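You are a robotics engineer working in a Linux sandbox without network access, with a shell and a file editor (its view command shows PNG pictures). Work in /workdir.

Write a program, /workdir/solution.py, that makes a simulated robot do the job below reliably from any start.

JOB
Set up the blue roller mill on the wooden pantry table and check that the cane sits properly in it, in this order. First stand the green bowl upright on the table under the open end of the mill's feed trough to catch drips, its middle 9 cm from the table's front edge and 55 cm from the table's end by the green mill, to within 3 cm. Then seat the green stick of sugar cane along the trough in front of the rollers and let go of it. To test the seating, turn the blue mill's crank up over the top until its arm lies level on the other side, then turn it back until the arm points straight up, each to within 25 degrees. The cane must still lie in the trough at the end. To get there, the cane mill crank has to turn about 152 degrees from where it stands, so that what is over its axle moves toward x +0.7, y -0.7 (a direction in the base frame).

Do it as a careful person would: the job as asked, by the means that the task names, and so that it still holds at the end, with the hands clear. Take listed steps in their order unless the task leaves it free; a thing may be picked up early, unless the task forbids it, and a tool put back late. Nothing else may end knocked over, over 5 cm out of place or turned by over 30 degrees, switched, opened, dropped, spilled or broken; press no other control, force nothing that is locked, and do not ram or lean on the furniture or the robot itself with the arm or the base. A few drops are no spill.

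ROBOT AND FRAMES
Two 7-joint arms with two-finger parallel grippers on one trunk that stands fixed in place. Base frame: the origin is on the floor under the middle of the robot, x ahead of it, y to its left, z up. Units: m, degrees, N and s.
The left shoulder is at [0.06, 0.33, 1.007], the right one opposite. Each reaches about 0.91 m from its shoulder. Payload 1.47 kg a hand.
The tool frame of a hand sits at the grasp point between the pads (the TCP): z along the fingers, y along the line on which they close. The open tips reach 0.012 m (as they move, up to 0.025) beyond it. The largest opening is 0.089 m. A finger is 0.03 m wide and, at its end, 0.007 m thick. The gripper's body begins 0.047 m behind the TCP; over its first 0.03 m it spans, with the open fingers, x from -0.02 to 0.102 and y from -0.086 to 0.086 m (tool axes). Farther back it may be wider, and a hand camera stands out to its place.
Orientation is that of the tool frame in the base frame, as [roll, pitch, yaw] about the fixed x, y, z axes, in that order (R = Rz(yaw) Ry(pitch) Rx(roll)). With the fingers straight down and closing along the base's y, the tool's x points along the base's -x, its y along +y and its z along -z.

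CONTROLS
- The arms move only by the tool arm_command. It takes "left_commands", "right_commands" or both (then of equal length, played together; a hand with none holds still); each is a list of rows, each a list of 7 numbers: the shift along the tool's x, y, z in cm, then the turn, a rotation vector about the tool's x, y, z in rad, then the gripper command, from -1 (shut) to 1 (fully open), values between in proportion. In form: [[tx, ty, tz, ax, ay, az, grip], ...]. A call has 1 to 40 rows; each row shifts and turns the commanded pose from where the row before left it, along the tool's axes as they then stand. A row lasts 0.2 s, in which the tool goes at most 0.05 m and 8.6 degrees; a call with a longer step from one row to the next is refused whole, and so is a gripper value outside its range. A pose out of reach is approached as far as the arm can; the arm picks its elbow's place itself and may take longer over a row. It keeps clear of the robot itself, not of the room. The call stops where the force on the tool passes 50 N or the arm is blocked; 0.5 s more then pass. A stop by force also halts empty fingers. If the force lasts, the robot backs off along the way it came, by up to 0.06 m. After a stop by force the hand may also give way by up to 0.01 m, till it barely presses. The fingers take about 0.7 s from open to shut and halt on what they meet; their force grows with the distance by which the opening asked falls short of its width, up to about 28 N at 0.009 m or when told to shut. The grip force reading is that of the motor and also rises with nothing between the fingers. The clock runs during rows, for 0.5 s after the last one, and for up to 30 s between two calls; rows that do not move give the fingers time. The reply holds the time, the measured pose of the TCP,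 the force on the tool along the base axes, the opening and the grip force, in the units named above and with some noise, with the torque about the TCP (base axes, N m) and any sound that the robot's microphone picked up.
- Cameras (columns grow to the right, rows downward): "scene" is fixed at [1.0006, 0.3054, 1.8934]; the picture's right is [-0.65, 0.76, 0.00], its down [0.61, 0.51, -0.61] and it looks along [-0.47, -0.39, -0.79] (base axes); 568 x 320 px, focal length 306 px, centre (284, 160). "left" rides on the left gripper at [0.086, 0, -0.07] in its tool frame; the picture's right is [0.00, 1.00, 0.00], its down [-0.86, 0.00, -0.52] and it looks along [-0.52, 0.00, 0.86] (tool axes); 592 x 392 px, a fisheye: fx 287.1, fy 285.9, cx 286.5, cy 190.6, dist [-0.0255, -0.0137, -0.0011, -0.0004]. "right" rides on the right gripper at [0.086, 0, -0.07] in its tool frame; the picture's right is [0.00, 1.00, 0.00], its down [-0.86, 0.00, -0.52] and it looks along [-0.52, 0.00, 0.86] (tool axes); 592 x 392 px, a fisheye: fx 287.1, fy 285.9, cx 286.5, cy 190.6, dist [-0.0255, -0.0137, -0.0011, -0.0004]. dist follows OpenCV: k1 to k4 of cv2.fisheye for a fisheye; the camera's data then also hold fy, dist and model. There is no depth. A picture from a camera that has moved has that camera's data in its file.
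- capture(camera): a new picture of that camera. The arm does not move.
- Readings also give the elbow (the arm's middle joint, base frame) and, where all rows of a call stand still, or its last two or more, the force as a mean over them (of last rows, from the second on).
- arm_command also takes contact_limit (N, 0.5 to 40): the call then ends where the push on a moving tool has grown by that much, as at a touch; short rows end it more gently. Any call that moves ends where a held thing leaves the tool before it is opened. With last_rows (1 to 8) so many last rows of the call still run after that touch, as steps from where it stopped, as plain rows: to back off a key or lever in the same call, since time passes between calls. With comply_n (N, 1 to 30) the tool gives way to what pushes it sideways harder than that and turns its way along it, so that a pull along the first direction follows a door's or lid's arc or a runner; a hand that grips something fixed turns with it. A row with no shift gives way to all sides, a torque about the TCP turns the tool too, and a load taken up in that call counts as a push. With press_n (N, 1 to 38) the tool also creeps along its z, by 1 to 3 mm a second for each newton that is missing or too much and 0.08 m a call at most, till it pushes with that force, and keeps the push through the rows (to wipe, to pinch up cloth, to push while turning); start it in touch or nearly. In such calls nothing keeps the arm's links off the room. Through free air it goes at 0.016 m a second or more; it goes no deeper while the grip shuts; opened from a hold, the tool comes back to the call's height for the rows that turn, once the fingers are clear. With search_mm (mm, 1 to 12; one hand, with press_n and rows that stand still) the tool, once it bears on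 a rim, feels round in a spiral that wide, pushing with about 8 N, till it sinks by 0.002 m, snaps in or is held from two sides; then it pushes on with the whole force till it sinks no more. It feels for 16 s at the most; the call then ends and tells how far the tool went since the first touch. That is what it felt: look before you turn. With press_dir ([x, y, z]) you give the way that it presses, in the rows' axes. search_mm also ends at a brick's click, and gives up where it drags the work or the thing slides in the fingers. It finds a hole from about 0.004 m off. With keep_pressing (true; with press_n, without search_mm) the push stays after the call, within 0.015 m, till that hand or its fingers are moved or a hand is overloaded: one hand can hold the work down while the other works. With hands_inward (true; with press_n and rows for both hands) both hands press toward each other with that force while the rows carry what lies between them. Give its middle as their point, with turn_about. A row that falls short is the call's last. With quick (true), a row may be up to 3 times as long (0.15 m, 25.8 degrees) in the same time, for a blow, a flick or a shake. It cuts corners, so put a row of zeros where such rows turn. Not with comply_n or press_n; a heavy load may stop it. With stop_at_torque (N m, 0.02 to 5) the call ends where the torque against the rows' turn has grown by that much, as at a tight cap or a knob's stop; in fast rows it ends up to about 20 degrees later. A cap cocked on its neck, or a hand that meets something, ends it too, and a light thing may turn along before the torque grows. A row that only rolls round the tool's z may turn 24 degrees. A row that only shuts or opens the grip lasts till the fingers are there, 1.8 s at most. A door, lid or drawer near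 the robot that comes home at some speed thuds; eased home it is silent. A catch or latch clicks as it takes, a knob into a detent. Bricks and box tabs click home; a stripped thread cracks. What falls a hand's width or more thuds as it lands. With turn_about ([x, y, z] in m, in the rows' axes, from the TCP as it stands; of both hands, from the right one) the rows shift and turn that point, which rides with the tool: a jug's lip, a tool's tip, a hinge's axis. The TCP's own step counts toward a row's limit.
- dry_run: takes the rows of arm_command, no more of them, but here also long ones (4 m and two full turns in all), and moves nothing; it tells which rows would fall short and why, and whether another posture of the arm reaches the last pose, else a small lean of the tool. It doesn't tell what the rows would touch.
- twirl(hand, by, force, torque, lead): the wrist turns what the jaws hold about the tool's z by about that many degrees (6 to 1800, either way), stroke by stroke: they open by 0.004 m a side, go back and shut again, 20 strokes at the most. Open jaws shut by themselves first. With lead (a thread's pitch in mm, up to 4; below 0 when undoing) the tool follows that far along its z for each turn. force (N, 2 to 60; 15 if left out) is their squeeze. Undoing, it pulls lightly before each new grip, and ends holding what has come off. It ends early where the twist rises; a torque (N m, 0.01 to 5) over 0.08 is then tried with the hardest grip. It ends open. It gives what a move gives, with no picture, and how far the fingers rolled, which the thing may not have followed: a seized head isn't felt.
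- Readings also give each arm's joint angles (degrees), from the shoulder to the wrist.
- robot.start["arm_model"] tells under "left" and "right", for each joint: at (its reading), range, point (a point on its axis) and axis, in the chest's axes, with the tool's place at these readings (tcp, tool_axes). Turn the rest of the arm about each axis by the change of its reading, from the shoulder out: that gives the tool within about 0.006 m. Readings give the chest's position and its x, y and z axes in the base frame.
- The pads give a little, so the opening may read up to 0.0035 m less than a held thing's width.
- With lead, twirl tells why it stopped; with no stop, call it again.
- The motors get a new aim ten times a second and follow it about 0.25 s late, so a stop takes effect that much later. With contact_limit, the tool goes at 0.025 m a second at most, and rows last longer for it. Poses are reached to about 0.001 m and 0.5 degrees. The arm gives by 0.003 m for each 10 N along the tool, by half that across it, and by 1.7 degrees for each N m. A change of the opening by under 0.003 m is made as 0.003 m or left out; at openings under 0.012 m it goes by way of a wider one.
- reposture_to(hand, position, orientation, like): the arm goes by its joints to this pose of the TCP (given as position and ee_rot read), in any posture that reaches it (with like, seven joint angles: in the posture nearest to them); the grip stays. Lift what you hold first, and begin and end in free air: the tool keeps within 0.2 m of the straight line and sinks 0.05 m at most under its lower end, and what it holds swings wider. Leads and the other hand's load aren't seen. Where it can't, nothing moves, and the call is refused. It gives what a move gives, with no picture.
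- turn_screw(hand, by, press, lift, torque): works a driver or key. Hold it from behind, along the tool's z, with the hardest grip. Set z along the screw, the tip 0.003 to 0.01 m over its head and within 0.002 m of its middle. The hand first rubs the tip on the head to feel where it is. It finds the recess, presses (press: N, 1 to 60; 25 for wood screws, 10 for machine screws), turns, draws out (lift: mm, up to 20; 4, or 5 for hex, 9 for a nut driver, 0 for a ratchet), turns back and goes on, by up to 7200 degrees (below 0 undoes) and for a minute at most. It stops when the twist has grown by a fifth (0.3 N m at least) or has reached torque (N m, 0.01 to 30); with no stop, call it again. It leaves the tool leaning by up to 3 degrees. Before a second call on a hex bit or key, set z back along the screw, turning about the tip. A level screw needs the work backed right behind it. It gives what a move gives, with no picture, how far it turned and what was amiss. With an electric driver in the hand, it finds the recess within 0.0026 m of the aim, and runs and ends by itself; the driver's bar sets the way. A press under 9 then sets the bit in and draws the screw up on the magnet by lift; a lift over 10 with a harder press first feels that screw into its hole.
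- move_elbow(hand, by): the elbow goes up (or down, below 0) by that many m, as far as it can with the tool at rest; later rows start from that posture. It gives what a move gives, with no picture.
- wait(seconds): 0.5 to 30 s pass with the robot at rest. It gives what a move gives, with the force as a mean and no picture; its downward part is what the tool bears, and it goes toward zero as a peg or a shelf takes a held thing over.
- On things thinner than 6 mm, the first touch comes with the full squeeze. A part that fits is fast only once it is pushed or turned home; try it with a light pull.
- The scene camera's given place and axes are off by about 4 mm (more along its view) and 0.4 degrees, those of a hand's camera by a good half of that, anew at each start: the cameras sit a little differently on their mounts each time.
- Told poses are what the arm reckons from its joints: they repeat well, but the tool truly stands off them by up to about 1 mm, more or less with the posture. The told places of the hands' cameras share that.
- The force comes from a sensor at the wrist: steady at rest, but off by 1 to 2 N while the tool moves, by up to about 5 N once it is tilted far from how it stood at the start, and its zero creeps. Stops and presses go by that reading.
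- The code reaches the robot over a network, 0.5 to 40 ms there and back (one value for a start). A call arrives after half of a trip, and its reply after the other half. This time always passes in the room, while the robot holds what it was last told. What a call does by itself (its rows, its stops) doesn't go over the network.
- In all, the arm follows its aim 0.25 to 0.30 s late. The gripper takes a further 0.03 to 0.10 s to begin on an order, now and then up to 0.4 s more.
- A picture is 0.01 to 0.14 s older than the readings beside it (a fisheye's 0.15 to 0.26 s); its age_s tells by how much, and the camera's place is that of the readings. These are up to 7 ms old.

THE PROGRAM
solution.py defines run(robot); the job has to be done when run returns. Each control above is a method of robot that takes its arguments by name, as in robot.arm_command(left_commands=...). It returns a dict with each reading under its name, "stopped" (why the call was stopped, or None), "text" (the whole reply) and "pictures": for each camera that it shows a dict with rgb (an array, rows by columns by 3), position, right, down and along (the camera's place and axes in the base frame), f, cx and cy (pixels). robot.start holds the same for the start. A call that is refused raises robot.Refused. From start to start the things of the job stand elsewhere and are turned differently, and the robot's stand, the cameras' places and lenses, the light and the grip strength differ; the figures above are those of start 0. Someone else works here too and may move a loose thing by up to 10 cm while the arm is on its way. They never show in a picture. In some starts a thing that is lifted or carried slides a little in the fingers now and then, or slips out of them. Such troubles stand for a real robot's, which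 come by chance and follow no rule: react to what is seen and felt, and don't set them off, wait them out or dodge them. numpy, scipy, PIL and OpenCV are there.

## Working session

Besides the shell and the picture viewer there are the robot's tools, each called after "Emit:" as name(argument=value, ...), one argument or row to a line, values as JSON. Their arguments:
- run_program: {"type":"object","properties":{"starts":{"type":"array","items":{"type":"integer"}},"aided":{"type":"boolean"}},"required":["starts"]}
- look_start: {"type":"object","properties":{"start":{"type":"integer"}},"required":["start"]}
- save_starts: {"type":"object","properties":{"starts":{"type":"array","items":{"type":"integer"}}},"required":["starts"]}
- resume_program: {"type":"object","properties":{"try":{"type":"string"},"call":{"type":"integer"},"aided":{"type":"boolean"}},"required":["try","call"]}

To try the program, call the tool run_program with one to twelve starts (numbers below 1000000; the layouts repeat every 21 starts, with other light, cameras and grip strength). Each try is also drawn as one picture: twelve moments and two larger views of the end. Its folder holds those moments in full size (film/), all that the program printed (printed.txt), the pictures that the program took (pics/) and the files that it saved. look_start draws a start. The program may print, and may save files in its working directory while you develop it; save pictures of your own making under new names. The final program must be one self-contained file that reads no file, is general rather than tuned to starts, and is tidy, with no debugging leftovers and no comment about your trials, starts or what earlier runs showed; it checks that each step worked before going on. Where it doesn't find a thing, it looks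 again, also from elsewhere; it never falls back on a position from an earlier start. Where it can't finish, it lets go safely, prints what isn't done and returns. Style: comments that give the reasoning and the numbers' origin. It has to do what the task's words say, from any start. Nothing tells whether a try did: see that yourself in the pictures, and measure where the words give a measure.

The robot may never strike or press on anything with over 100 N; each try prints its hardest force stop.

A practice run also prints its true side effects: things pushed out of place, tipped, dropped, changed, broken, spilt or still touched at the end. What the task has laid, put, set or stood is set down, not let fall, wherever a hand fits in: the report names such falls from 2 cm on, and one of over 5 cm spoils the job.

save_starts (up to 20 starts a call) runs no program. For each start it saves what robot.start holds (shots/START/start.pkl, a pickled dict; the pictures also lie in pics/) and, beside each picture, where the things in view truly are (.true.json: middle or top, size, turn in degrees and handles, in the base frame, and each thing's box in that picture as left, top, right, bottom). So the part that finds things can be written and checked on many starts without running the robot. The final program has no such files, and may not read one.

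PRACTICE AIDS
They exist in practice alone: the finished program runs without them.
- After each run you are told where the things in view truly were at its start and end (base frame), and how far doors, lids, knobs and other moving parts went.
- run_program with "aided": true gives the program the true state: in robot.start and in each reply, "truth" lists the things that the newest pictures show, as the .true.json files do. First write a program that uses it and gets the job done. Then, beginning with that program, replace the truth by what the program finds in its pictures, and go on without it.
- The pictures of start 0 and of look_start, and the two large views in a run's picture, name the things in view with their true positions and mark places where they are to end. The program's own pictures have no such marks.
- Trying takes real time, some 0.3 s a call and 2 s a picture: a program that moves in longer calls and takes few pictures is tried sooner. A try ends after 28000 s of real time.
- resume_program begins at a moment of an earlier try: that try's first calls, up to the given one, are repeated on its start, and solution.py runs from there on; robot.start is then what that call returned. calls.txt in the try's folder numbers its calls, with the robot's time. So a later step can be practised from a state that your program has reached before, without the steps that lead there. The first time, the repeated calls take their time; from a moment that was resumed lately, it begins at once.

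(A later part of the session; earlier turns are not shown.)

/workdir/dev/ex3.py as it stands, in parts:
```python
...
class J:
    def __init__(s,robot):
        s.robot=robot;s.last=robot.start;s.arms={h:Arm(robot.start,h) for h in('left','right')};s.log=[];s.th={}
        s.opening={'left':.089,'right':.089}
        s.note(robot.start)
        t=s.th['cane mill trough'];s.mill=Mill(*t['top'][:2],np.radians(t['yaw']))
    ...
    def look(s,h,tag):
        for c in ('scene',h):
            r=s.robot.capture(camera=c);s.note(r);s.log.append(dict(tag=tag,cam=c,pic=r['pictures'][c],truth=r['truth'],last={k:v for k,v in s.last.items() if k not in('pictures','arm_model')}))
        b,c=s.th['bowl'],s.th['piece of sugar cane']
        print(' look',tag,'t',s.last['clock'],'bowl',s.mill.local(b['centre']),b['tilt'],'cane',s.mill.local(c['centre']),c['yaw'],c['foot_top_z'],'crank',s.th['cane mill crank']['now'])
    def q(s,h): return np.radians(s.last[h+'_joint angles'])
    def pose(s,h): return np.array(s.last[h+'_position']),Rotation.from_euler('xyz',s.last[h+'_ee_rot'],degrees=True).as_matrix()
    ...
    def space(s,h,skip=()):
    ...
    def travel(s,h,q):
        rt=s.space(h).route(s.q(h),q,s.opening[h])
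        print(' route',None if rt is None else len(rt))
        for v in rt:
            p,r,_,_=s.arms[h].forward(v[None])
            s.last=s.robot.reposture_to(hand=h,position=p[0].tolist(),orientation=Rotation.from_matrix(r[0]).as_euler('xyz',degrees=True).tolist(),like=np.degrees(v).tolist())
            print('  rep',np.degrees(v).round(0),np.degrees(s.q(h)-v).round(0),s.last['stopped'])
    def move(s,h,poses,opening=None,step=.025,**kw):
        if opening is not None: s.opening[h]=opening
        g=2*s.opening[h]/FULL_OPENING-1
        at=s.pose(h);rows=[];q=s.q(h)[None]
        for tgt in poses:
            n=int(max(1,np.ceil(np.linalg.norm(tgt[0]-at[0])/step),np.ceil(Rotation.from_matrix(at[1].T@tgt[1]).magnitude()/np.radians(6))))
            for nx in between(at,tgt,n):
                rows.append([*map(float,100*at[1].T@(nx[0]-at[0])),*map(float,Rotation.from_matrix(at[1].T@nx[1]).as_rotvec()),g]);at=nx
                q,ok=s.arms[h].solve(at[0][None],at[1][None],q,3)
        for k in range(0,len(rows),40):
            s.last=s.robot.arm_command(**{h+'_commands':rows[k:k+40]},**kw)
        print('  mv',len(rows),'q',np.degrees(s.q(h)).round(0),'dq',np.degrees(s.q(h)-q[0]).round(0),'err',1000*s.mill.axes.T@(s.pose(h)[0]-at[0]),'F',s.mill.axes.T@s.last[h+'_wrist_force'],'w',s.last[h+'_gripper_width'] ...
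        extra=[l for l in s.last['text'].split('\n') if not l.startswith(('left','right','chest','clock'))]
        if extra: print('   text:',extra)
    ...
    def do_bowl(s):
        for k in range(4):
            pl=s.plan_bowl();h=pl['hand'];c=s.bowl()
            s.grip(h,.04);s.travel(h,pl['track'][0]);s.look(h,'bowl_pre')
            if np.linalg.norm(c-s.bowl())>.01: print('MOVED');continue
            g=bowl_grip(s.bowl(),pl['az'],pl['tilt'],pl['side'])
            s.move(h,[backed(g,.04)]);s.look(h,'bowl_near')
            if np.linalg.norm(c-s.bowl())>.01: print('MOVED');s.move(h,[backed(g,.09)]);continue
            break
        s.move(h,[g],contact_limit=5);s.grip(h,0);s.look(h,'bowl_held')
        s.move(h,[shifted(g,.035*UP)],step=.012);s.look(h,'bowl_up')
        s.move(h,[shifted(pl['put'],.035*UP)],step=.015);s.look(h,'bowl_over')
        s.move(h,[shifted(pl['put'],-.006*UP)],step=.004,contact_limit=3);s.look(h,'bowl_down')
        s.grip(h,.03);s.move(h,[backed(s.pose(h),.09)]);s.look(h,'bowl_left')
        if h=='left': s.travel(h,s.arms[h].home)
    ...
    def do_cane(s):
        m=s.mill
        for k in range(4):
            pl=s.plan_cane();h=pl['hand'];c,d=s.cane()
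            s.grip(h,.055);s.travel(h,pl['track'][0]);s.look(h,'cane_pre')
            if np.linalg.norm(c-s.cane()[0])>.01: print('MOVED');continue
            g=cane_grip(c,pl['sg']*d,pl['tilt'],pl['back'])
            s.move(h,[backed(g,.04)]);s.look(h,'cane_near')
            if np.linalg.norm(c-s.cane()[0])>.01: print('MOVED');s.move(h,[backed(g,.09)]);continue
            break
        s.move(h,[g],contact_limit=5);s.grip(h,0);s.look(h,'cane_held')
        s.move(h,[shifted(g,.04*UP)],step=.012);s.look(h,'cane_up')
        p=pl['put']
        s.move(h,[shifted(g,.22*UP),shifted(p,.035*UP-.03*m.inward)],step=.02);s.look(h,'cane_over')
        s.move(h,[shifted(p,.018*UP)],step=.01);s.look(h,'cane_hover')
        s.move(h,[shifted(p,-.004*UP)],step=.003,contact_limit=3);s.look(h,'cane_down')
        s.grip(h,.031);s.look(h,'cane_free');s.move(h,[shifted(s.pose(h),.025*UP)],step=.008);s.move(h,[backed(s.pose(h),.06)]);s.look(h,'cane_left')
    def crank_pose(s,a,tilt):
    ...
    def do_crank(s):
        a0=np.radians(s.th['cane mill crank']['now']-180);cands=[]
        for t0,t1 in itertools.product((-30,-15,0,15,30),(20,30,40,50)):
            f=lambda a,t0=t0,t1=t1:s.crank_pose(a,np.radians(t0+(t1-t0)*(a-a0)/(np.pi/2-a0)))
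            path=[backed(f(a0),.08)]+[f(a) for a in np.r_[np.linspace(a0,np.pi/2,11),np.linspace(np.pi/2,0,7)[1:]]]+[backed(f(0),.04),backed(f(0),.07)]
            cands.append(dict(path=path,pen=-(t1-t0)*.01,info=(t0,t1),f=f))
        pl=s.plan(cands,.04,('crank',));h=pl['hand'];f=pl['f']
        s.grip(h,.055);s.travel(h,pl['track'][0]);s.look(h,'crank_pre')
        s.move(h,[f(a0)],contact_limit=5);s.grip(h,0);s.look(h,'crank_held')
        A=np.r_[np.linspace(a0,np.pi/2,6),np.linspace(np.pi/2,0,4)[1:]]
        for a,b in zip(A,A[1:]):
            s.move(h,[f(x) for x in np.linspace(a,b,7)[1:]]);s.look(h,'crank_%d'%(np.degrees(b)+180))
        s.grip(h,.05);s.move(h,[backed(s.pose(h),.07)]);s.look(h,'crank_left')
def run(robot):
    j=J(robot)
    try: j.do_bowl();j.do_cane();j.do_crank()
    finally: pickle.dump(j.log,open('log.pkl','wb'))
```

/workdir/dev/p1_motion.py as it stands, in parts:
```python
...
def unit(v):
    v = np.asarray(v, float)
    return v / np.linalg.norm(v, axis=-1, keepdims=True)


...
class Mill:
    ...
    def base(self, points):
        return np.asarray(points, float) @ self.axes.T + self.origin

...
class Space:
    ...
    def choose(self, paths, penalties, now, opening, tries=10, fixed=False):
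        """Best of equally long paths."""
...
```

View /tmp/z.png

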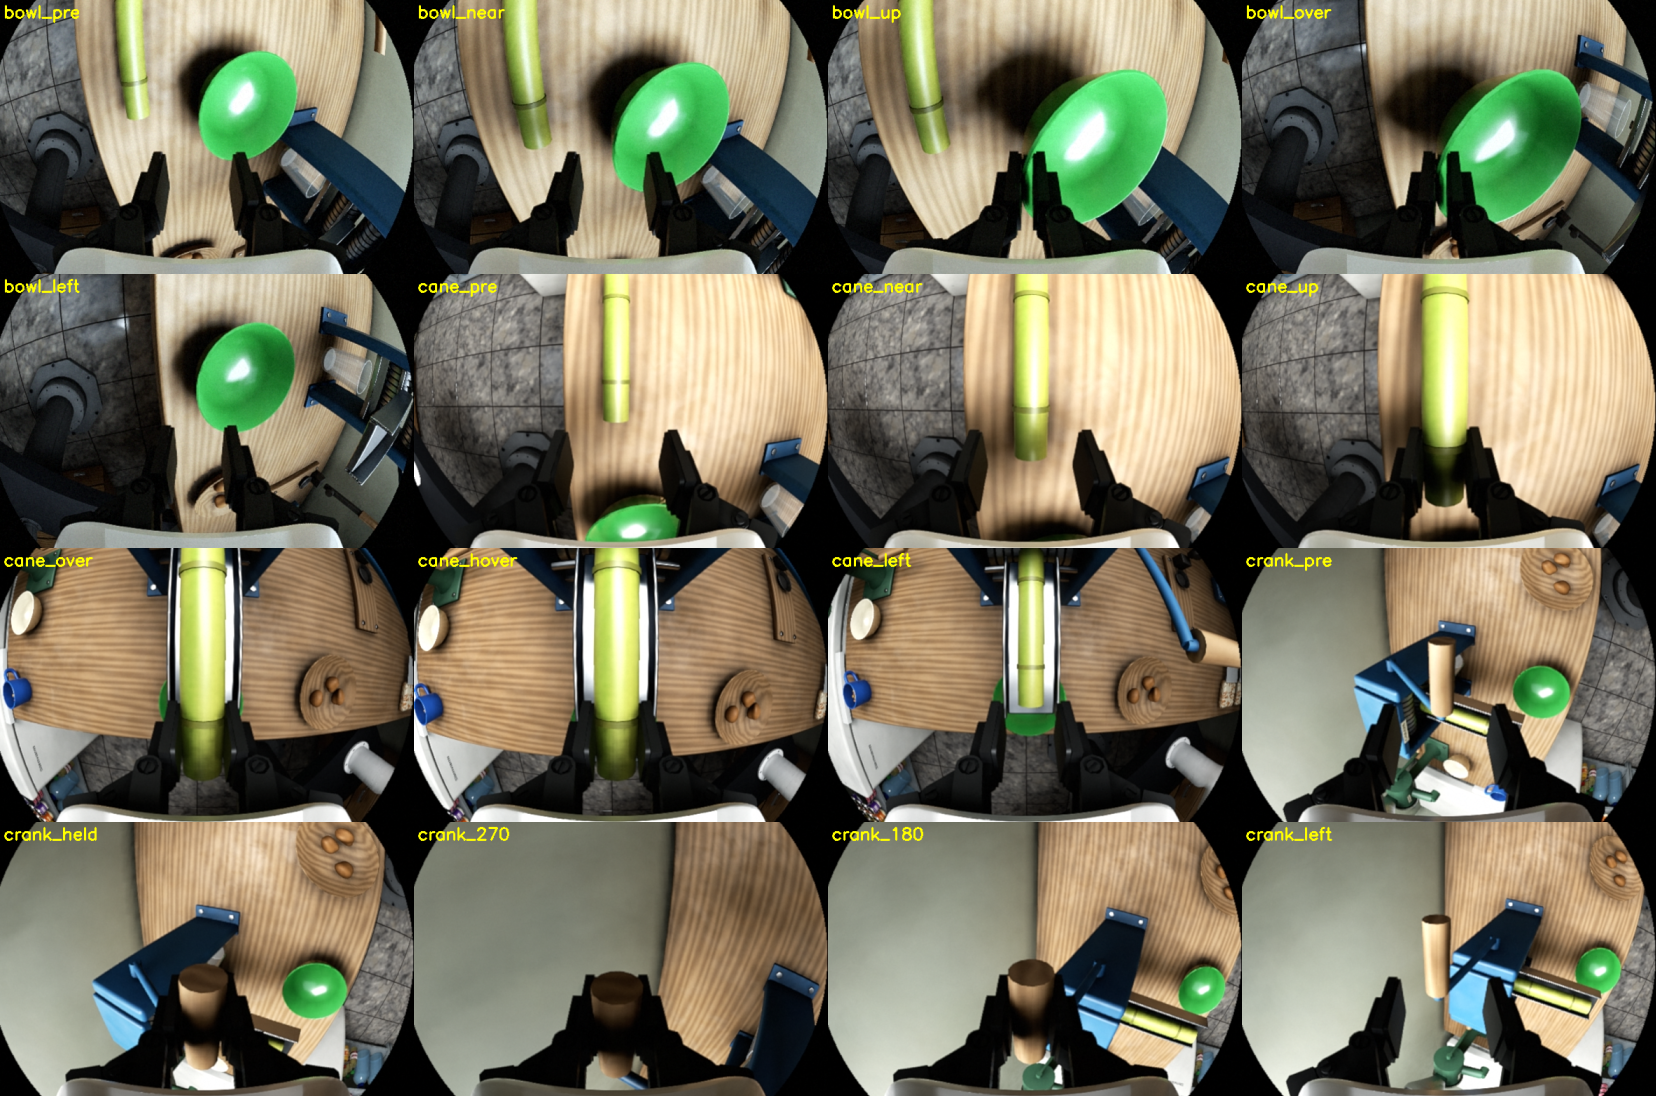

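```bash
cd /workdir; python3 - <<'E'
s=open('dev/ex3.py').read()
s=s.replace("for c in ('scene',h):","for c in (('scene',h) if tag in('bowl_left','cane_left','crank_left','crank_270','cane_over') else (h,)):")
s=s.replace("s.opening={'left':.089,'right':.089}","s.opening={'left':.089,'right':.089};s.aim={h:s.pose(h) for h in s.arms}")
s=s.replace("            print('  rep'","            s.aim[h]=s.pose(h)\n            if s.last['stopped'] or np.abs(s.q(h)-v).max()>.1: print('  rep'")
s=s.replace("at=s.pose(h);rows=[]","at=s.aim[h];rows=[]")
s=s.replace("        print('  mv'","        s.aim[h]=s.pose(h) if s.last['stopped'] else at\n        print('  mv'")
s=s.replace("s.look(h,'bowl_held')","0").replace("s.look(h,'bowl_down')","0").replace("s.look(h,'cane_held')","0").replace("s.look(h,'cane_down')","0").replace("s.look(h,'cane_free')","0")
s=s.replace(";s.look(h,'crank_%d'%(np.degrees(b)+180))","\n            if b==0 or b>1.57: s.look(h,'crank_%d'%(np.degrees(b)+180))")
s=s.replace("def run(robot):","""    def survey(s,h):
        m=s.mill;cands=[]
        lens=np.array([0.086,0,-0.07]);cz=unit([-0.5175,0,0.8557]);cam=np.c_[[0,1,0],np.cross(cz,[0,1,0]),cz]
        for x,y,z,down in itertools.product((-.24,-.29,-.34),(.05,-.02,-.1),(1.2,1.26),(1,-1)):
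            c=m.base([x,y,z]);t=m.base([0,.06,.95]);zz=unit(t-c);yy=unit(down*m.inward-(down*m.inward@zz)*zz)
            R=np.c_[np.cross(yy,zz),yy,zz]@cam.T
            cands.append(dict(path=[(c-R@lens,R)],pen=10*np.linalg.norm([x+.24,y-.05]),info=(x,y,z,down)))
        r=s.space(h).choose([c['path'] for c in cands],[c['pen'] for c in cands],s.q(h),.089)
        if r is None: print('no survey',h);return
        print('survey',h,cands[r['index']]['info'],r['cost'],r['gap'])
        s.travel(h,r['track'][0]);s.look(h,'survey');s.travel(h,s.arms[h].home)
def run(robot):""")
s=s.replace("try: j.do_bowl()","try: j.survey('right');j.survey('left');j.do_bowl()")
open('dev/ex3.py','w').write(s)
E
cat dev/p1_motion.py dev/ex3.py > solution.py
```

```text
(no output)
```

Emit:
run_program(
  starts=[1,2,7,8,12,13,14,19,20,10],
  aided=true,
)

```text
start 1: the program ran to its end; ended at 107 s after 67 calls; force stops 0; side effects: none; picture: runs/006_start1/film.png
truly, at the start (base frame, m): bowl middle [0.858, -0.062, 0.868], turned 125.0 degrees; pantry table top [0.556, -0.457, 0.84], turned -45.0 degrees; piece of sugar cane middle [0.752, 0.054, 0.853], turned -135.0 degrees; cane mill trough top [0.694, -0.198, 1.027], turned -45.0 degrees; cane mill crank middle [0.627, -0.299, 1.128], turned to 118.0 degrees (shut 0.0, open 360.0)
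truly, at the end (base frame, m): bowl middle [0.624, -0.119, 0.868], turned 116.0 degrees; pantry table top [0.556, -0.457, 0.84], turned -45.0 degrees; piece of sugar cane middle [0.702, -0.207, 1.04], turned 135.0 degrees; cane mill trough top [0.694, -0.198, 1.027], turned -45.0 degrees; cane mill crank middle [0.7, -0.372, 1.188], turned to 181.0 degrees (shut 0.0, open 360.0); upper cane roller middle [0.782, -0.287, 1.074], turned to -181.0 degrees (shut 0.0, open 360.0); lower cane roller middle [0.782, -0.287, 1.006], turned to 181.0 degrees (shut 0.0, open 360.0); nut cracker lever middle [0.614, -0.656, 1.083], turned to -100.0 degrees (shut -100.0, open 0.0); bar glass middle [0.782, -0.287, 0.887], turned -45.0 degrees
truly, parts that move: cane mill crank turns from 0 (shut) to 360 (open) degrees: 118 at the start, 118 to 265 on the way, 181 at the end; upper cane roller turns from 0 (shut) to 360 (open) degrees: -118 at the start, -265 to -118 on the way, -181 at the end; lower cane roller turns from 0 (shut) to 360 (open) degrees: 118 at the start, 118 to 265 on the way, 181 at the end; corn mill crank turns from 0 (shut) to 360 (open) degrees: 0 at the start, 0 to 0 on the way, 0 at the end; nut cracker lever turns from -100 (shut) to 0 (open) degrees: -100 at the start, -100 to -100 on the way, -100 at the end
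0. -0.  1.  0. -1. -0.  0.] err [-0.672 -0.246 -1.07 ] F [-0.707  0.566  0.2  ] w 0.0311 None
 look cane_left t 78.0 bowl [-0.105  0.006  0.868] 0 cane [ 0.012 -0.001  1.04 ] 135.0 [1.024, 1.055] crank 118.0
 plan right (30, 40) cost 0.85 gap 0.030 q4 [54. 99.] 0.6
  grip 0.055 0.0551 0.2 F [-0.919  0.495  0.4  ] [-0.11, -0.04, -0.03]
 route 2
 look crank_pre t 83.8 bowl [-0.105  0.006  0.868] 0 cane [ 0.012 -0.001  1.04 ] 135.0 [1.024, 1.055] crank 118.0
  mv 4 q [ 19.  -3.  -4.  99. -27.  70. 156.] dq [-0.  0.  0. -0.  0. -0. -0.] err [ 0.457 -0.29  -0.019] F [-1.202  0.495  0.5  ] w 0.0551 None
  grip 0 0.0215 28.1 F [-2.475  0.212  0.4  ] [-0.1, -0.08, -0.03]
 look crank_held t 89.2 bowl [-0.105  0.006  0.868] 0 cane [ 0.012 -0.001  1.04 ] 135.0 [1.024, 1.055] crank 118.1
  mv 6 q [ 16.   4.  -6.  82. -26.  76. 147.] dq [-0.  0.  0. -1.  1.  1. -1.] err [-0.477  0.064 -1.203] F [-4.031  0.778 -0.2  ] w 0.0215 None
  mv 6 q [ 11.  15.  -9.  67. -22.  75. 139.] dq [-0.  0.  0. -0.  0.  0. -0.] err [-0.185  0.205 -1.154] F [-3.748  1.202 -0.9  ] w 0.0215 None
  mv 6 q [  5.  26. -11.  55. -19.  72. 133.] dq [-0.  0.  0. -1.  1.  1. -0.] err [-0.759  0.205 -1.265] F [-4.313  2.616  0.1  ] w 0.0215 None
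  mv 6 q [  2.  32. -12.  56. -18.  62. 133.] dq [-0.  0. -0. -1.  1.  0. -1.] err [-0.234  0.134  1.031] F [-2.121  3.677  2.3  ] w 0.0211 None
  mv 6 q [  1.  34. -13.  67. -21.  49. 137.] dq [-1.  1. -0. -3.  1.  1. -2.] err [ 7.155 -0.502  3.402] F [17.748 11.667  3.5  ] w 0.0226 None
 look crank_270 t 98.2 bowl [-0.105  0.006  0.868] 0 cane [ 0.012 -0.001  1.04 ] 135.0 [1.024, 1.055] crank 265.0
  mv 6 q [  2.  32. -13.  58. -19.  60. 133.] dq [ 0. -0. -1.  1. -0. -1.  0.] err [ 1.927 -0.431 -1.763] F [ 0.849  2.546 -1.1  ] w 0.0211 None
  mv 6 q [  6.  26. -13.  56. -19.  71. 133.] dq [ 0. -0. -0.  0. -0. -0.  0.] err [ 0.392 -0.502 -1.329] F [-1.838  0.141 -5.4  ] w 0.0215 None
  mv 6 q [ 13.  15. -12.  66. -22.  75. 138.] dq [ 0. -0. -0.  0. -0. -1.  0.] err [ 0.354 -0.644  2.815] F [1.273 0.566 2.6  ] w 0.0215 None
 look crank_180 t 103.5 bowl [-0.105  0.006  0.868] 0 cane [ 0.012 -0.001  1.04 ] 135.0 [1.024, 1.055] crank 181.0
  grip 0.05 0.05 0.0 F [-1.202  0.636  0.4  ] [-0.12, -0.07, -0.06]
  mv 3 q [ 16.  16. -11.  54. -23.  86. 137.] dq [ 0.  0. -0. -1.  0.  0. -0.] err [-0.274 -0.154 -0.219] F [-1.556  0.424  0.5  ] w 0.05 None
 look crank_left t 107.3 bowl [-0.105  0.006  0.868] 0 cane [ 0.012 -0.001  1.04 ] 135.0 [1.024, 1.055] crank 181.0

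start 2: the program ran to its end; ended at 99 s after 72 calls; force stops 0; side effects: none; picture: runs/006_start2/film.png
truly, at the start (base frame, m): bowl middle [0.827, -0.077, 0.868], turned -78.0 degrees; pantry table top [0.52, -0.492, 0.84], turned -45.0 degrees; piece of sugar cane middle [0.717, 0.019, 0.853], turned -135.0 degrees; cane mill trough top [0.658, -0.234, 1.027], turned -45.0 degrees; cane mill crank middle [0.592, -0.334, 1.128], turned to 118.0 degrees (shut 0.0, open 360.0)
truly, at the end (base frame, m): bowl middle [0.584, -0.16, 0.868], turned -121.0 degrees; pantry table top [0.52, -0.492, 0.84], turned -45.0 degrees; piece of sugar cane middle [0.664, -0.24, 1.04], turned 135.0 degrees; cane mill trough top [0.658, -0.234, 1.027], turned -45.0 degrees; cane mill crank middle [0.664, -0.407, 1.188], turned to 180.6 degrees (shut 0.0, open 360.0); upper cane roller middle [0.747, -0.322, 1.074], turned to -180.6 degrees (shut 0.0, open 360.0); lower cane roller middle [0.747, -0.322, 1.006], turned to 180.6 degrees (shut 0.0, open 360.0); nut cracker lever middle [0.579, -0.692, 1.083], turned to -100.0 degrees (shut -100.0, open 0.0); bar glass middle [0.747, -0.322, 0.887], turned -45.0 degrees
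truly, parts that move: cane mill crank turns from 0 (shut) to 360 (open) degrees: 118 at the start, 117.9 to 266.2 on the way, 180.6 at the end; upper cane roller turns from 0 (shut) to 360 (open) degrees: -118 at the start, -266.2 to -117.9 on the way, -180.6 at the end; lower cane roller turns from 0 (shut) to 360 (open) degrees: 118 at the start, 117.9 to 266.2 on the way, 180.6 at the end; corn mill crank turns from 0 (shut) to 360 (open) degrees: 0 at the start, 0 to 0 on the way, 0 at the end; nut cracker lever turns from -100 (shut) to 0 (open) degrees: -100 at the start, -100 to -100 on the way, -100 at the end
212 -0.636 -0.4  ] w 0.0308 None
 look cane_left t 70.4 bowl [-0.105 -0.     0.868] 0 cane [0.008 0.    1.04 ] 135.0 [1.024, 1.055] crank 118.0
 plan right (15, 40) cost 0.64 gap 0.030 q4 [44. 95.] 0.7
  grip 0.055 0.0547 0.1 F [-0.071 -0.636  0.2  ] [0.05, -0.05, 0.03]
 route 2
  rep [ 10.  -1.  -1.  79. -12.  93. 142.] [ 11.   0. -11.  -0.  -0.   0.   0.] None
 look crank_pre t 75.9 bowl [-0.105 -0.     0.868] 0 cane [0.008 0.    1.04 ] 135.0 [1.024, 1.055] crank 118.0
  mv 4 q [ 19.  -4. -13.  95. -13.  80. 142.] dq [-0. -0.  1.  0. -0. -0. -0.] err [-0.408 -0.29   0.681] F [-0.212 -0.636  0.3  ] w 0.0547 None
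  grip 0 0.0217 27.6 F [-0.141 -0.566  0.1  ] [0.02, -0.1, -0.03]
 look crank_held t 81.3 bowl [-0.105 -0.     0.868] 0 cane [0.008 0.    1.04 ] 135.0 [1.024, 1.055] crank 117.9
  mv 6 q [ 17.   3. -15.  79. -14.  84. 137.] dq [-0.  0.  0. -0.  0.  1. -0.] err [-1.677  0.276  0.322] F [-3.606 -2.192  0.7  ] w 0.0217 None
  mv 6 q [ 11.  14. -17.  64. -11.  83. 130.] dq [-0.  0.  0. -1.  0.  1. -0.] err [-1.302  0.346  0.114] F [-2.616 -1.061 -0.6  ] w 0.0217 None
  mv 6 q [  6.  23. -19.  58. -10.  75. 126.] dq [-0.  0. -0. -1.  0.  1. -0.] err [-1.235  0.559  0.264] F [-2.758 -0.919 -0.4  ] w 0.0217 None
  mv 6 q [  4.  26. -20.  65. -11.  60. 126.] dq [-0.  0.  0. -1.  0.  1. -0.] err [-0.714  0.629  1.637] F [-3.677 -1.273  0.8  ] w 0.0217 None
  mv 6 q [  6.  27. -23.  80. -16.  42. 132.] dq [-1.  1. -0. -2.  1.  1. -1.] err [5.246 0.134 2.902] F [15.556  4.95   2.5  ] w 0.0213 None
 look crank_270 t 90.3 bowl [-0.105 -0.     0.868] 0 cane [0.008 0.    1.04 ] 135.0 [1.024, 1.055] crank 266.2
  mv 6 q [  5.  26. -21.  67. -11.  59. 127.] dq [ 0. -0. -0.  0. -0. -1.  0.] err [0.035 0.488 0.645] F [-0.919 -2.475 -3.3  ] w 0.0213 None
  mv 6 q [  7.  22. -20.  60. -10.  74. 126.] dq [ 1. -1. -0.  1. -1. -1.  0.] err [-0.292  0.488  1.302] F [-0.283 -2.404 -3.4  ] w 0.0217 None
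  mv 6 q [ 12.  14. -19.  64. -12.  83. 130.] dq [ 0. -0. -0. -1. -0.  0.  0.] err [-0.545  0.559  4.685] F [ 1.909 -1.344  3.   ] w 0.0217 None
 look crank_180 t 95.9 bowl [-0.105 -0.     0.868] 0 cane [0.008 0.    1.04 ] 135.0 [1.024, 1.055] crank 180.6
  grip 0.05 0.0502 0.1 F [-0.071 -0.778  0.2  ] [0.07, -0.06, 0.05]
  mv 3 q [ 12.  21. -18.  42. -10.  98. 127.] dq [ 0.  0.  0. -0.  0.  0. -0.] err [-0.332  0.707  0.425] F [ 0.    -0.566  0.   ] w 0.0502 None
 look crank_left t 99.3 bowl [-0.105 -0.     0.868] 0 cane [0.008 0.    1.04 ] 135.0 [1.024, 1.055] crank 180.6

start 7: the program ran to its end; ended at 92 s after 66 calls; force stops 0; side effects: none; picture: runs/006_start7/film.png
truly, at the start (base frame, m): bowl middle [0.765, -0.181, 0.868], turned 154.0 degrees; pantry table top [0.556, -0.527, 0.84], turned -45.0 degrees; piece of sugar cane middle [0.752, -0.016, 0.853], turned -135.0 degrees; cane mill trough top [0.694, -0.269, 1.027], turned -45.0 degrees; cane mill crank middle [0.627, -0.37, 1.128], turned to 118.0 degrees (shut 0.0, open 360.0)
truly, at the end (base frame, m): bowl middle [0.619, -0.194, 0.868], turned 153.0 degrees; pantry table top [0.556, -0.527, 0.84], turned -45.0 degrees; piece of sugar cane middle [0.701, -0.274, 1.04], turned 135.0 degrees; cane mill trough top [0.694, -0.269, 1.027], turned -45.0 degrees; cane mill crank middle [0.7, -0.442, 1.188], turned to 181.1 degrees (shut 0.0, open 360.0); upper cane roller middle [0.782, -0.357, 1.074], turned to -181.1 degrees (shut 0.0, open 360.0); lower cane roller middle [0.782, -0.357, 1.006], turned to 181.1 degrees (shut 0.0, open 360.0); nut cracker lever middle [0.614, -0.727, 1.083], turned to -100.0 degrees (shut -100.0, open 0.0); bar glass middle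 [0.782, -0.357, 0.887], turned -45.0 degrees
truly, parts that move: cane mill crank turns from 0 (shut) to 360 (open) degrees: 118 at the start, 117.9 to 266.8 on the way, 181.1 at the end; upper cane roller turns from 0 (shut) to 360 (open) degrees: -118 at the start, -266.8 to -117.9 on the way, -181.1 at the end; lower cane roller turns from 0 (shut) to 360 (open) degrees: 118 at the start, 117.9 to 266.8 on the way, 181.1 at the end; corn mill crank turns from 0 (shut) to 360 (open) degrees: 0 at the start, 0 to 0 on the way, 0 at the end; nut cracker lever turns from -100 (shut) to 0 (open) degrees: -100 at the start, -100 to -100 on the way, -100 at the end
71. -12.  80.  59.] dq [-0. -0.  0. -0. -0. -0. -0.] err [ 0.352 -0.393 -0.113] F [0.071 0.071 0.2  ] w 0.0308 None
 look cane_left t 61.6 bowl [-0.106  0.     0.868] 0 cane [0.008 0.001 1.04 ] 135.0 [1.024, 1.055] crank 118.0
 plan right (30, 40) cost 0.70 gap 0.030 q4 [ 51. 102.] 0.5
  grip 0.055 0.0547 0.1 F [-0.141  0.424  0.3  ] [-0.05, 0.05, -0.03]
 route 2
 look crank_pre t 67.4 bowl [-0.106  0.     0.868] 0 cane [0.008 0.001 1.04 ] 135.0 [1.024, 1.055] crank 118.0
  mv 4 q [  9.  -6.  -3. 102. -26.  65. 148.] dq [-0.  0.  0.  0. -0. -0. -0.] err [ 0.245  0.064 -0.119] F [-0.212  0.212  0.4  ] w 0.0547 None
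  grip 0 0.0216 22.2 F [-0.     0.849  0.4  ] [-0.09, 0.06, -0.16]
 look crank_held t 72.8 bowl [-0.106  0.     0.868] 0 cane [0.008 0.001 1.04 ] 135.0 [1.024, 1.055] crank 117.9
  mv 6 q [  7.   3.  -5.  85. -24.  71. 140.] dq [-0.  0.  0. -1.  0.  1. -0.] err [-0.265  0.417  0.297] F [-2.333 -0.495 -0.4  ] w 0.0216 None
  mv 6 q [  2.  15.  -8.  67. -20.  72. 132.] dq [-0.  0.  0. -1.  0.  1. -0.] err [-0.114  0.559 -0.154] F [-2.475  1.202 -0.2  ] w 0.0216 None
  mv 6 q [ -3.  29.  -9.  52. -16.  70. 126.] dq [ 0.  1. -0. -2.  0.  1. -0.] err [-0.406  0.559 -0.365] F [-2.828  1.414 -0.9  ] w 0.0216 None
  mv 6 q [ -6.  36. -10.  51. -15.  61. 126.] dq [-0.  1. -0. -1.  1.  1. -0.] err [0.473 0.417 0.631] F [0.636 3.323 1.5  ] w 0.0213 None
  mv 6 q [ -6.  37. -12.  63. -18.  47. 130.] dq [-0.  1. -0. -3.  1.  1. -1.] err [ 6.094 -0.29   1.202] F [16.758  8.415  2.   ] w 0.0213 None
 look crank_270 t 82.0 bowl [-0.106  0.     0.868] 0 cane [0.008 0.001 1.04 ] 135.0 [1.024, 1.055] crank 266.8
  mv 6 q [ -6.  36. -11.  53. -15.  60. 126.] dq [ 0.  0. -1.  0.  0. -1.  0.] err [ 2.068 -0.431 -1.963] F [ 0.849  0.99  -2.1  ] w 0.0213 None
  mv 6 q [ -2.  28. -11.  53. -16.  69. 126.] dq [ 0.  0. -1. -0. -0.  0.  0.] err [ 0.675 -0.502 -0.229] F [-0.566 -1.131 -4.7  ] w 0.0216 None
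  mv 6 q [  4.  15. -11.  67. -20.  71. 132.] dq [ 0. -0. -0.  0. -1. -0.  0.] err [ 0.    -0.431  4.015] F [ 1.485 -1.202  2.7  ] w 0.0216 None
 look crank_180 t 87.5 bowl [-0.106  0.     0.868] 0 cane [0.008 0.001 1.04 ] 135.0 [1.024, 1.055] crank 181.0
  grip 0.05 0.05 0.1 F [-0.354  0.071 -0.1  ] [-0.04, -0.02, -0.02]
  mv 3 q [  7.  15. -10.  57. -21.  82. 131.] dq [ 0.  0. -0.  0. -0. -0.  0.] err [-0.214  0.355 -0.68 ] F [-0.141  0.283 -0.1  ] w 0.05 None
 look crank_left t 91.6 bowl [-0.106  0.     0.868] 0 cane [0.008 0.001 1.04 ] 135.0 [1.024, 1.055] crank 181.1

start 8: the program ran to its end; ended at 90 s after 66 calls; force stops 0; side effects: none; picture: runs/006_start8/film.png
truly, at the start (base frame, m): bowl middle [0.749, -0.217, 0.868], turned 1.0 degrees; pantry table top [0.45, -0.563, 0.84], turned -45.0 degrees; piece of sugar cane middle [0.646, -0.052, 0.853], turned -135.0 degrees; cane mill trough top [0.588, -0.305, 1.027], turned -45.0 degrees; cane mill crank middle [0.521, -0.405, 1.128], turned to 118.0 degrees (shut 0.0, open 360.0)
truly, at the end (base frame, m): bowl middle [0.509, -0.232, 0.868], turned 11.0 degrees; pantry table top [0.45, -0.563, 0.84], turned -45.0 degrees; piece of sugar cane middle [0.594, -0.313, 1.04], turned 135.0 degrees; cane mill trough top [0.588, -0.305, 1.027], turned -45.0 degrees; cane mill crank middle [0.595, -0.478, 1.188], turned to 181.5 degrees (shut 0.0, open 360.0); upper cane roller middle [0.676, -0.393, 1.074], turned to -181.5 degrees (shut 0.0, open 360.0); lower cane roller middle [0.676, -0.393, 1.006], turned to 181.5 degrees (shut 0.0, open 360.0); nut cracker lever middle [0.508, -0.762, 1.083], turned to -100.0 degrees (shut -100.0, open 0.0); bar glass middle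 [0.676, -0.393, 0.887], turned -45.0 degrees
truly, parts that move: cane mill crank turns from 0 (shut) to 360 (open) degrees: 118 at the start, 118 to 267.7 on the way, 181.5 at the end; upper cane roller turns from 0 (shut) to 360 (open) degrees: -118 at the start, -267.7 to -118 on the way, -181.5 at the end; lower cane roller turns from 0 (shut) to 360 (open) degrees: 118 at the start, 118 to 267.7 on the way, 181.5 at the end; corn mill crank turns from 0 (shut) to 360 (open) degrees: 0 at the start, 0 to 0 on the way, 0 at the end; nut cracker lever turns from -100 (shut) to 0 (open) degrees: -100 at the start, -100 to -100 on the way, -100 at the end
. 101. -19.  75.  64.] dq [-0. -0.  0.  0.  0. -0.  0.] err [-0.567 -0.399  0.288] F [ 0.141  0.141 -0.4  ] w 0.0308 None
 look cane_left t 60.9 bowl [-0.107 -0.004  0.868] 0 cane [ 0.01  -0.001  1.04 ] 135.0 [1.024, 1.055] crank 118.0
 plan right (15, 40) cost 0.42 gap 0.030 q4 [ 69. 109.] 1.2
  grip 0.055 0.0548 0.1 F [ 0.212  0.071 -0.1  ] [0.0, 0.01, -0.01]
 route 2
 look crank_pre t 66.5 bowl [-0.107 -0.004  0.868] 0 cane [ 0.01  -0.001  1.04 ] 135.0 [1.024, 1.055] crank 118.0
  mv 4 q [ -7. -18.   2. 110.  -9.  77. 132.] dq [-0. -0.  0.  0. -0. -0. -0.] err [ 0.228 -0.219  1.281] F [0.071 0.212 0.2  ] w 0.0548 None
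  grip 0 0.0216 20.6 F [0.141 0.283 0.2  ] [-0.01, 0.01, 0.03]
 look crank_held t 71.7 bowl [-0.107 -0.004  0.868] 0 cane [ 0.01  -0.001  1.04 ] 135.0 [1.024, 1.055] crank 118.3
  mv 6 q [ -8. -11.   1.  94. -12.  80. 128.] dq [-0. -0.  0. -0.  0.  0. -0.] err [-1.748  0.205  1.922] F [-2.616 -0.778  0.5  ] w 0.0216 None
  mv 6 q [-10.  -1.  -1.  82. -14.  77. 124.] dq [-0.  0.  0. -0.  0.  0. -0.] err [0.324 0.559 1.214] F [-0.919  0.495 -0.4  ] w 0.0216 None
  mv 6 q [-13.   8.  -3.  78. -15.  68. 122.] dq [ 0.  0. -0. -0.  0.  0. -0.] err [-0.74   0.771  1.064] F [-1.485  0.495 -0.2  ] w 0.0216 None
  mv 6 q [-14.  13.  -5.  84. -17.  53. 123.] dq [ 0.  0. -0. -0.  0.  0. -0.] err [-0.856  0.912  0.537] F [-3.677 -0.     0.1  ] w 0.0216 None
  mv 6 q [-13.  15.  -8.  95. -24.  35. 130.] dq [ 0.  0. -0. -1.  1.  1. -1.] err [2.346 1.054 3.102] F [5.374 1.697 1.4  ] w 0.0212 None
 look crank_270 t 80.6 bowl [-0.107 -0.004  0.868] 0 cane [ 0.01  -0.001  1.04 ] 135.0 [1.024, 1.055] crank 267.7
  mv 6 q [-13.  12.  -6.  84. -17.  52. 123.] dq [ 1. -0. -0.  0. -0. -0.  0.] err [-0.531  1.054  0.645] F [-1.061 -0.212 -3.3  ] w 0.0216 None
  mv 6 q [-11.   8.  -5.  79. -15.  67. 122.] dq [ 0. -0. -0. -0. -0. -0.  0.] err [-0.504  0.7    1.902] F [-0.919  0.636 -5.7  ] w 0.0216 None
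  mv 6 q [ -9.  -0.  -3.  82. -14.  77. 124.] dq [ 0.  0. -0. -1. -0.  0.  0.] err [0.092 0.629 6.085] F [2.475 1.202 3.2  ] w 0.0216 None
 look crank_180 t 86.0 bowl [-0.107 -0.004  0.868] 0 cane [ 0.01  -0.001  1.04 ] 135.0 [1.024, 1.055] crank 181.4
  grip 0.05 0.05 0.2 F [ 0.071  0.071 -0.1  ] [0.0, -0.01, 0.01]
  mv 4 q [ -7.   2.  -1.  68. -15.  89. 124.] dq [ 0.  0.  0. -0.  0. -0.  0.] err [-0.513  0.919  1.972] F [0.424 0.    0.1  ] w 0.05 None
 look crank_left t 89.9 bowl [-0.107 -0.004  0.868] 0 cane [ 0.01  -0.001  1.04 ] 135.0 [1.024, 1.055] crank 181.5

start 12: the program ran to its end; ended at 89 s after 66 calls; force stops 0; side effects: none; picture: runs/006_start12/film.png
truly, at the start (base frame, m): bowl middle [0.779, -0.076, 0.868], turned -43.0 degrees; pantry table top [0.52, -0.492, 0.84], turned -45.0 degrees; piece of sugar cane middle [0.717, 0.019, 0.853], turned -135.0 degrees; cane mill trough top [0.658, -0.234, 1.027], turned -45.0 degrees; cane mill crank middle [0.592, -0.334, 1.128], turned to 118.0 degrees (shut 0.0, open 360.0)
truly, at the end (base frame, m): bowl middle [0.584, -0.158, 0.868], turned -70.0 degrees; pantry table top [0.52, -0.492, 0.84], turned -45.0 degrees; piece of sugar cane middle [0.666, -0.24, 1.04], turned 135.0 degrees; cane mill trough top [0.658, -0.234, 1.027], turned -45.0 degrees; cane mill crank middle [0.664, -0.406, 1.188], turned to 180.2 degrees (shut 0.0, open 360.0); upper cane roller middle [0.747, -0.322, 1.074], turned to -180.2 degrees (shut 0.0, open 360.0); lower cane roller middle [0.747, -0.322, 1.006], turned to 180.2 degrees (shut 0.0, open 360.0); nut cracker lever middle [0.579, -0.692, 1.083], turned to -100.0 degrees (shut -100.0, open 0.0); bar glass middle [0.747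, -0.322, 0.887], turned -45.0 degrees
truly, parts that move: cane mill crank turns from 0 (shut) to 360 (open) degrees: 118 at the start, 117.9 to 265.9 on the way, 180.2 at the end; upper cane roller turns from 0 (shut) to 360 (open) degrees: -118 at the start, -265.9 to -117.9 on the way, -180.2 at the end; lower cane roller turns from 0 (shut) to 360 (open) degrees: 118 at the start, 117.9 to 265.9 on the way, 180.2 at the end; corn mill crank turns from 0 (shut) to 360 (open) degrees: 0 at the start, 0 to 0 on the way, 0 at the end; nut cracker lever turns from -100 (shut) to 0 (open) degrees: -100 at the start, -100 to -100 on the way, -100 at the end
5 -0.57 ] F [-0.424  0.283  0.2  ] w 0.0307 None
 look cane_left t 60.8 bowl [-0.106  0.001  0.868] 0 cane [0.01  0.001 1.04 ] 135.0 [1.024, 1.055] crank 118.0
 plan right (15, 40) cost 0.67 gap 0.030 q4 [44. 95.] 0.5
  grip 0.055 0.0548 0.1 F [0.  0.  0.2] [0.02, 0.01, 0.0]
 route 2
  rep [ 10.  -1.  -1.  79. -12.  93. 142.] [ 13.  -0. -12.  -0.  -1.   0.   0.] None
 look crank_pre t 66.3 bowl [-0.106  0.001  0.868] 0 cane [0.01  0.001 1.04 ] 135.0 [1.024, 1.055] crank 118.0
  mv 4 q [ 21.  -4. -14.  95. -13.  80. 143.] dq [-0.  0.  1. -0. -0.  0.  0.] err [-0.196  0.064 -0.219] F [-0.212  0.071  0.   ] w 0.0548 None
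  grip 0 0.0215 28.0 F [ 1.697 -0.424  0.5  ] [-0.03, -0.01, -0.02]
 look crank_held t 71.7 bowl [-0.106  0.001  0.868] 0 cane [0.01  0.001 1.04 ] 135.0 [1.024, 1.055] crank 117.9
  mv 6 q [ 18.   4. -16.  78. -13.  85. 136.] dq [-0.  0.  0. -1.  1.  1. -0.] err [-2.313  0.205  0.522] F [-3.394 -2.404  0.2  ] w 0.0215 None
  mv 6 q [ 12.  15. -19.  64. -10.  84. 129.] dq [-0.  1.  0. -1.  1.  1. -1.] err [-0.1    0.559 -0.986] F [-1.626  0.071 -1.2  ] w 0.0215 None
  mv 6 q [  7.  24. -20.  57.  -8.  76. 125.] dq [-0.  1.  0. -2.  1.  1. -0.] err [-0.81   0.559 -0.736] F [-2.97  -0.566 -0.4  ] w 0.0215 None
  mv 6 q [  5.  27. -22.  65. -10.  61. 126.] dq [-0.  1.  0. -1.  1.  1. -1.] err [0.064 0.7   0.837] F [1.768 0.636 3.   ] w 0.0211 None
  mv 6 q [  7.  28. -24.  79. -15.  42. 132.] dq [-1.  1.  0. -2.  1.  1. -1.] err [7.296 0.064 1.802] F [21.567  7.283  3.2  ] w 0.0215 None
 look crank_270 t 80.7 bowl [-0.106  0.001  0.868] 0 cane [0.01  0.001 1.04 ] 135.0 [1.024, 1.055] crank 265.9
  mv 6 q [  6.  26. -22.  67. -10.  59. 126.] dq [ 0.  0. -0.  0. -0. -1.  0.] err [ 1.873  0.064 -1.955] F [ 4.455  0.495 -0.3  ] w 0.0211 None
  mv 6 q [  8.  23. -22.  59.  -9.  74. 125.] dq [ 0. -0. -0.  0. -1. -0.  0.] err [ 0.627 -0.007 -0.098] F [ 2.758 -1.061 -0.3  ] w 0.0215 None
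  mv 6 q [ 13.  14. -20.  64. -11.  82. 129.] dq [ 0. -0.  0.  0. -0. -0.  0.] err [-0.05  -0.078  2.485] F [ 2.192 -1.344  3.8  ] w 0.0215 None
 look crank_180 t 86.1 bowl [-0.106  0.001  0.868] 0 cane [0.01  0.001 1.04 ] 135.0 [1.024, 1.055] crank 180.3
  grip 0.05 0.05 0.1 F [-0.141 -0.283  0.2  ] [0.03, -0.04, 0.02]
  mv 3 q [ 13.  20. -20.  45.  -9.  96. 127.] dq [-0.  0.  0. -0.  0.  0. -0.] err [-0.686  0.313  0.425] F [-0.424 -0.141  0.3  ] w 0.05 None
 look crank_left t 89.3 bowl [-0.106  0.001  0.868] 0 cane [0.01  0.001 1.04 ] 135.0 [1.024, 1.055] crank 180.2

start 13: the program ran to its end; ended at 88 s after 66 calls; force stops 0; side effects: none; picture: runs/006_start13/film.png
truly, at the start (base frame, m): bowl middle [0.76, -0.258, 0.868], turned -161.0 degrees; pantry table top [0.45, -0.634, 0.84], turned -45.0 degrees; piece of sugar cane middle [0.646, -0.123, 0.853], turned -135.0 degrees; cane mill trough top [0.588, -0.375, 1.027], turned -45.0 degrees; cane mill crank middle [0.521, -0.476, 1.128], turned to 118.0 degrees (shut 0.0, open 360.0)
truly, at the end (base frame, m): bowl middle [0.513, -0.302, 0.868], turned -164.0 degrees; pantry table top [0.45, -0.634, 0.84], turned -45.0 degrees; piece of sugar cane middle [0.595, -0.383, 1.04], turned 135.0 degrees; cane mill trough top [0.588, -0.375, 1.027], turned -45.0 degrees; cane mill crank middle [0.593, -0.548, 1.188], turned to 180.4 degrees (shut 0.0, open 360.0); upper cane roller middle [0.676, -0.464, 1.074], turned to -180.4 degrees (shut 0.0, open 360.0); lower cane roller middle [0.676, -0.464, 1.006], turned to 180.4 degrees (shut 0.0, open 360.0); nut cracker lever middle [0.508, -0.833, 1.083], turned to -100.0 degrees (shut -100.0, open 0.0); bar glass middle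 [0.676, -0.464, 0.887], turned -45.0 degrees
truly, parts that move: cane mill crank turns from 0 (shut) to 360 (open) degrees: 118 at the start, 117.9 to 265.4 on the way, 180.4 at the end; upper cane roller turns from 0 (shut) to 360 (open) degrees: -118 at the start, -265.4 to -117.9 on the way, -180.4 at the end; lower cane roller turns from 0 (shut) to 360 (open) degrees: 118 at the start, 117.9 to 265.4 on the way, 180.4 at the end; corn mill crank turns from 0 (shut) to 360 (open) degrees: 0 at the start, 0 to 0 on the way, 0 at the end; nut cracker lever turns from -100 (shut) to 0 (open) degrees: -100 at the start, -100 to -100 on the way, -100 at the end
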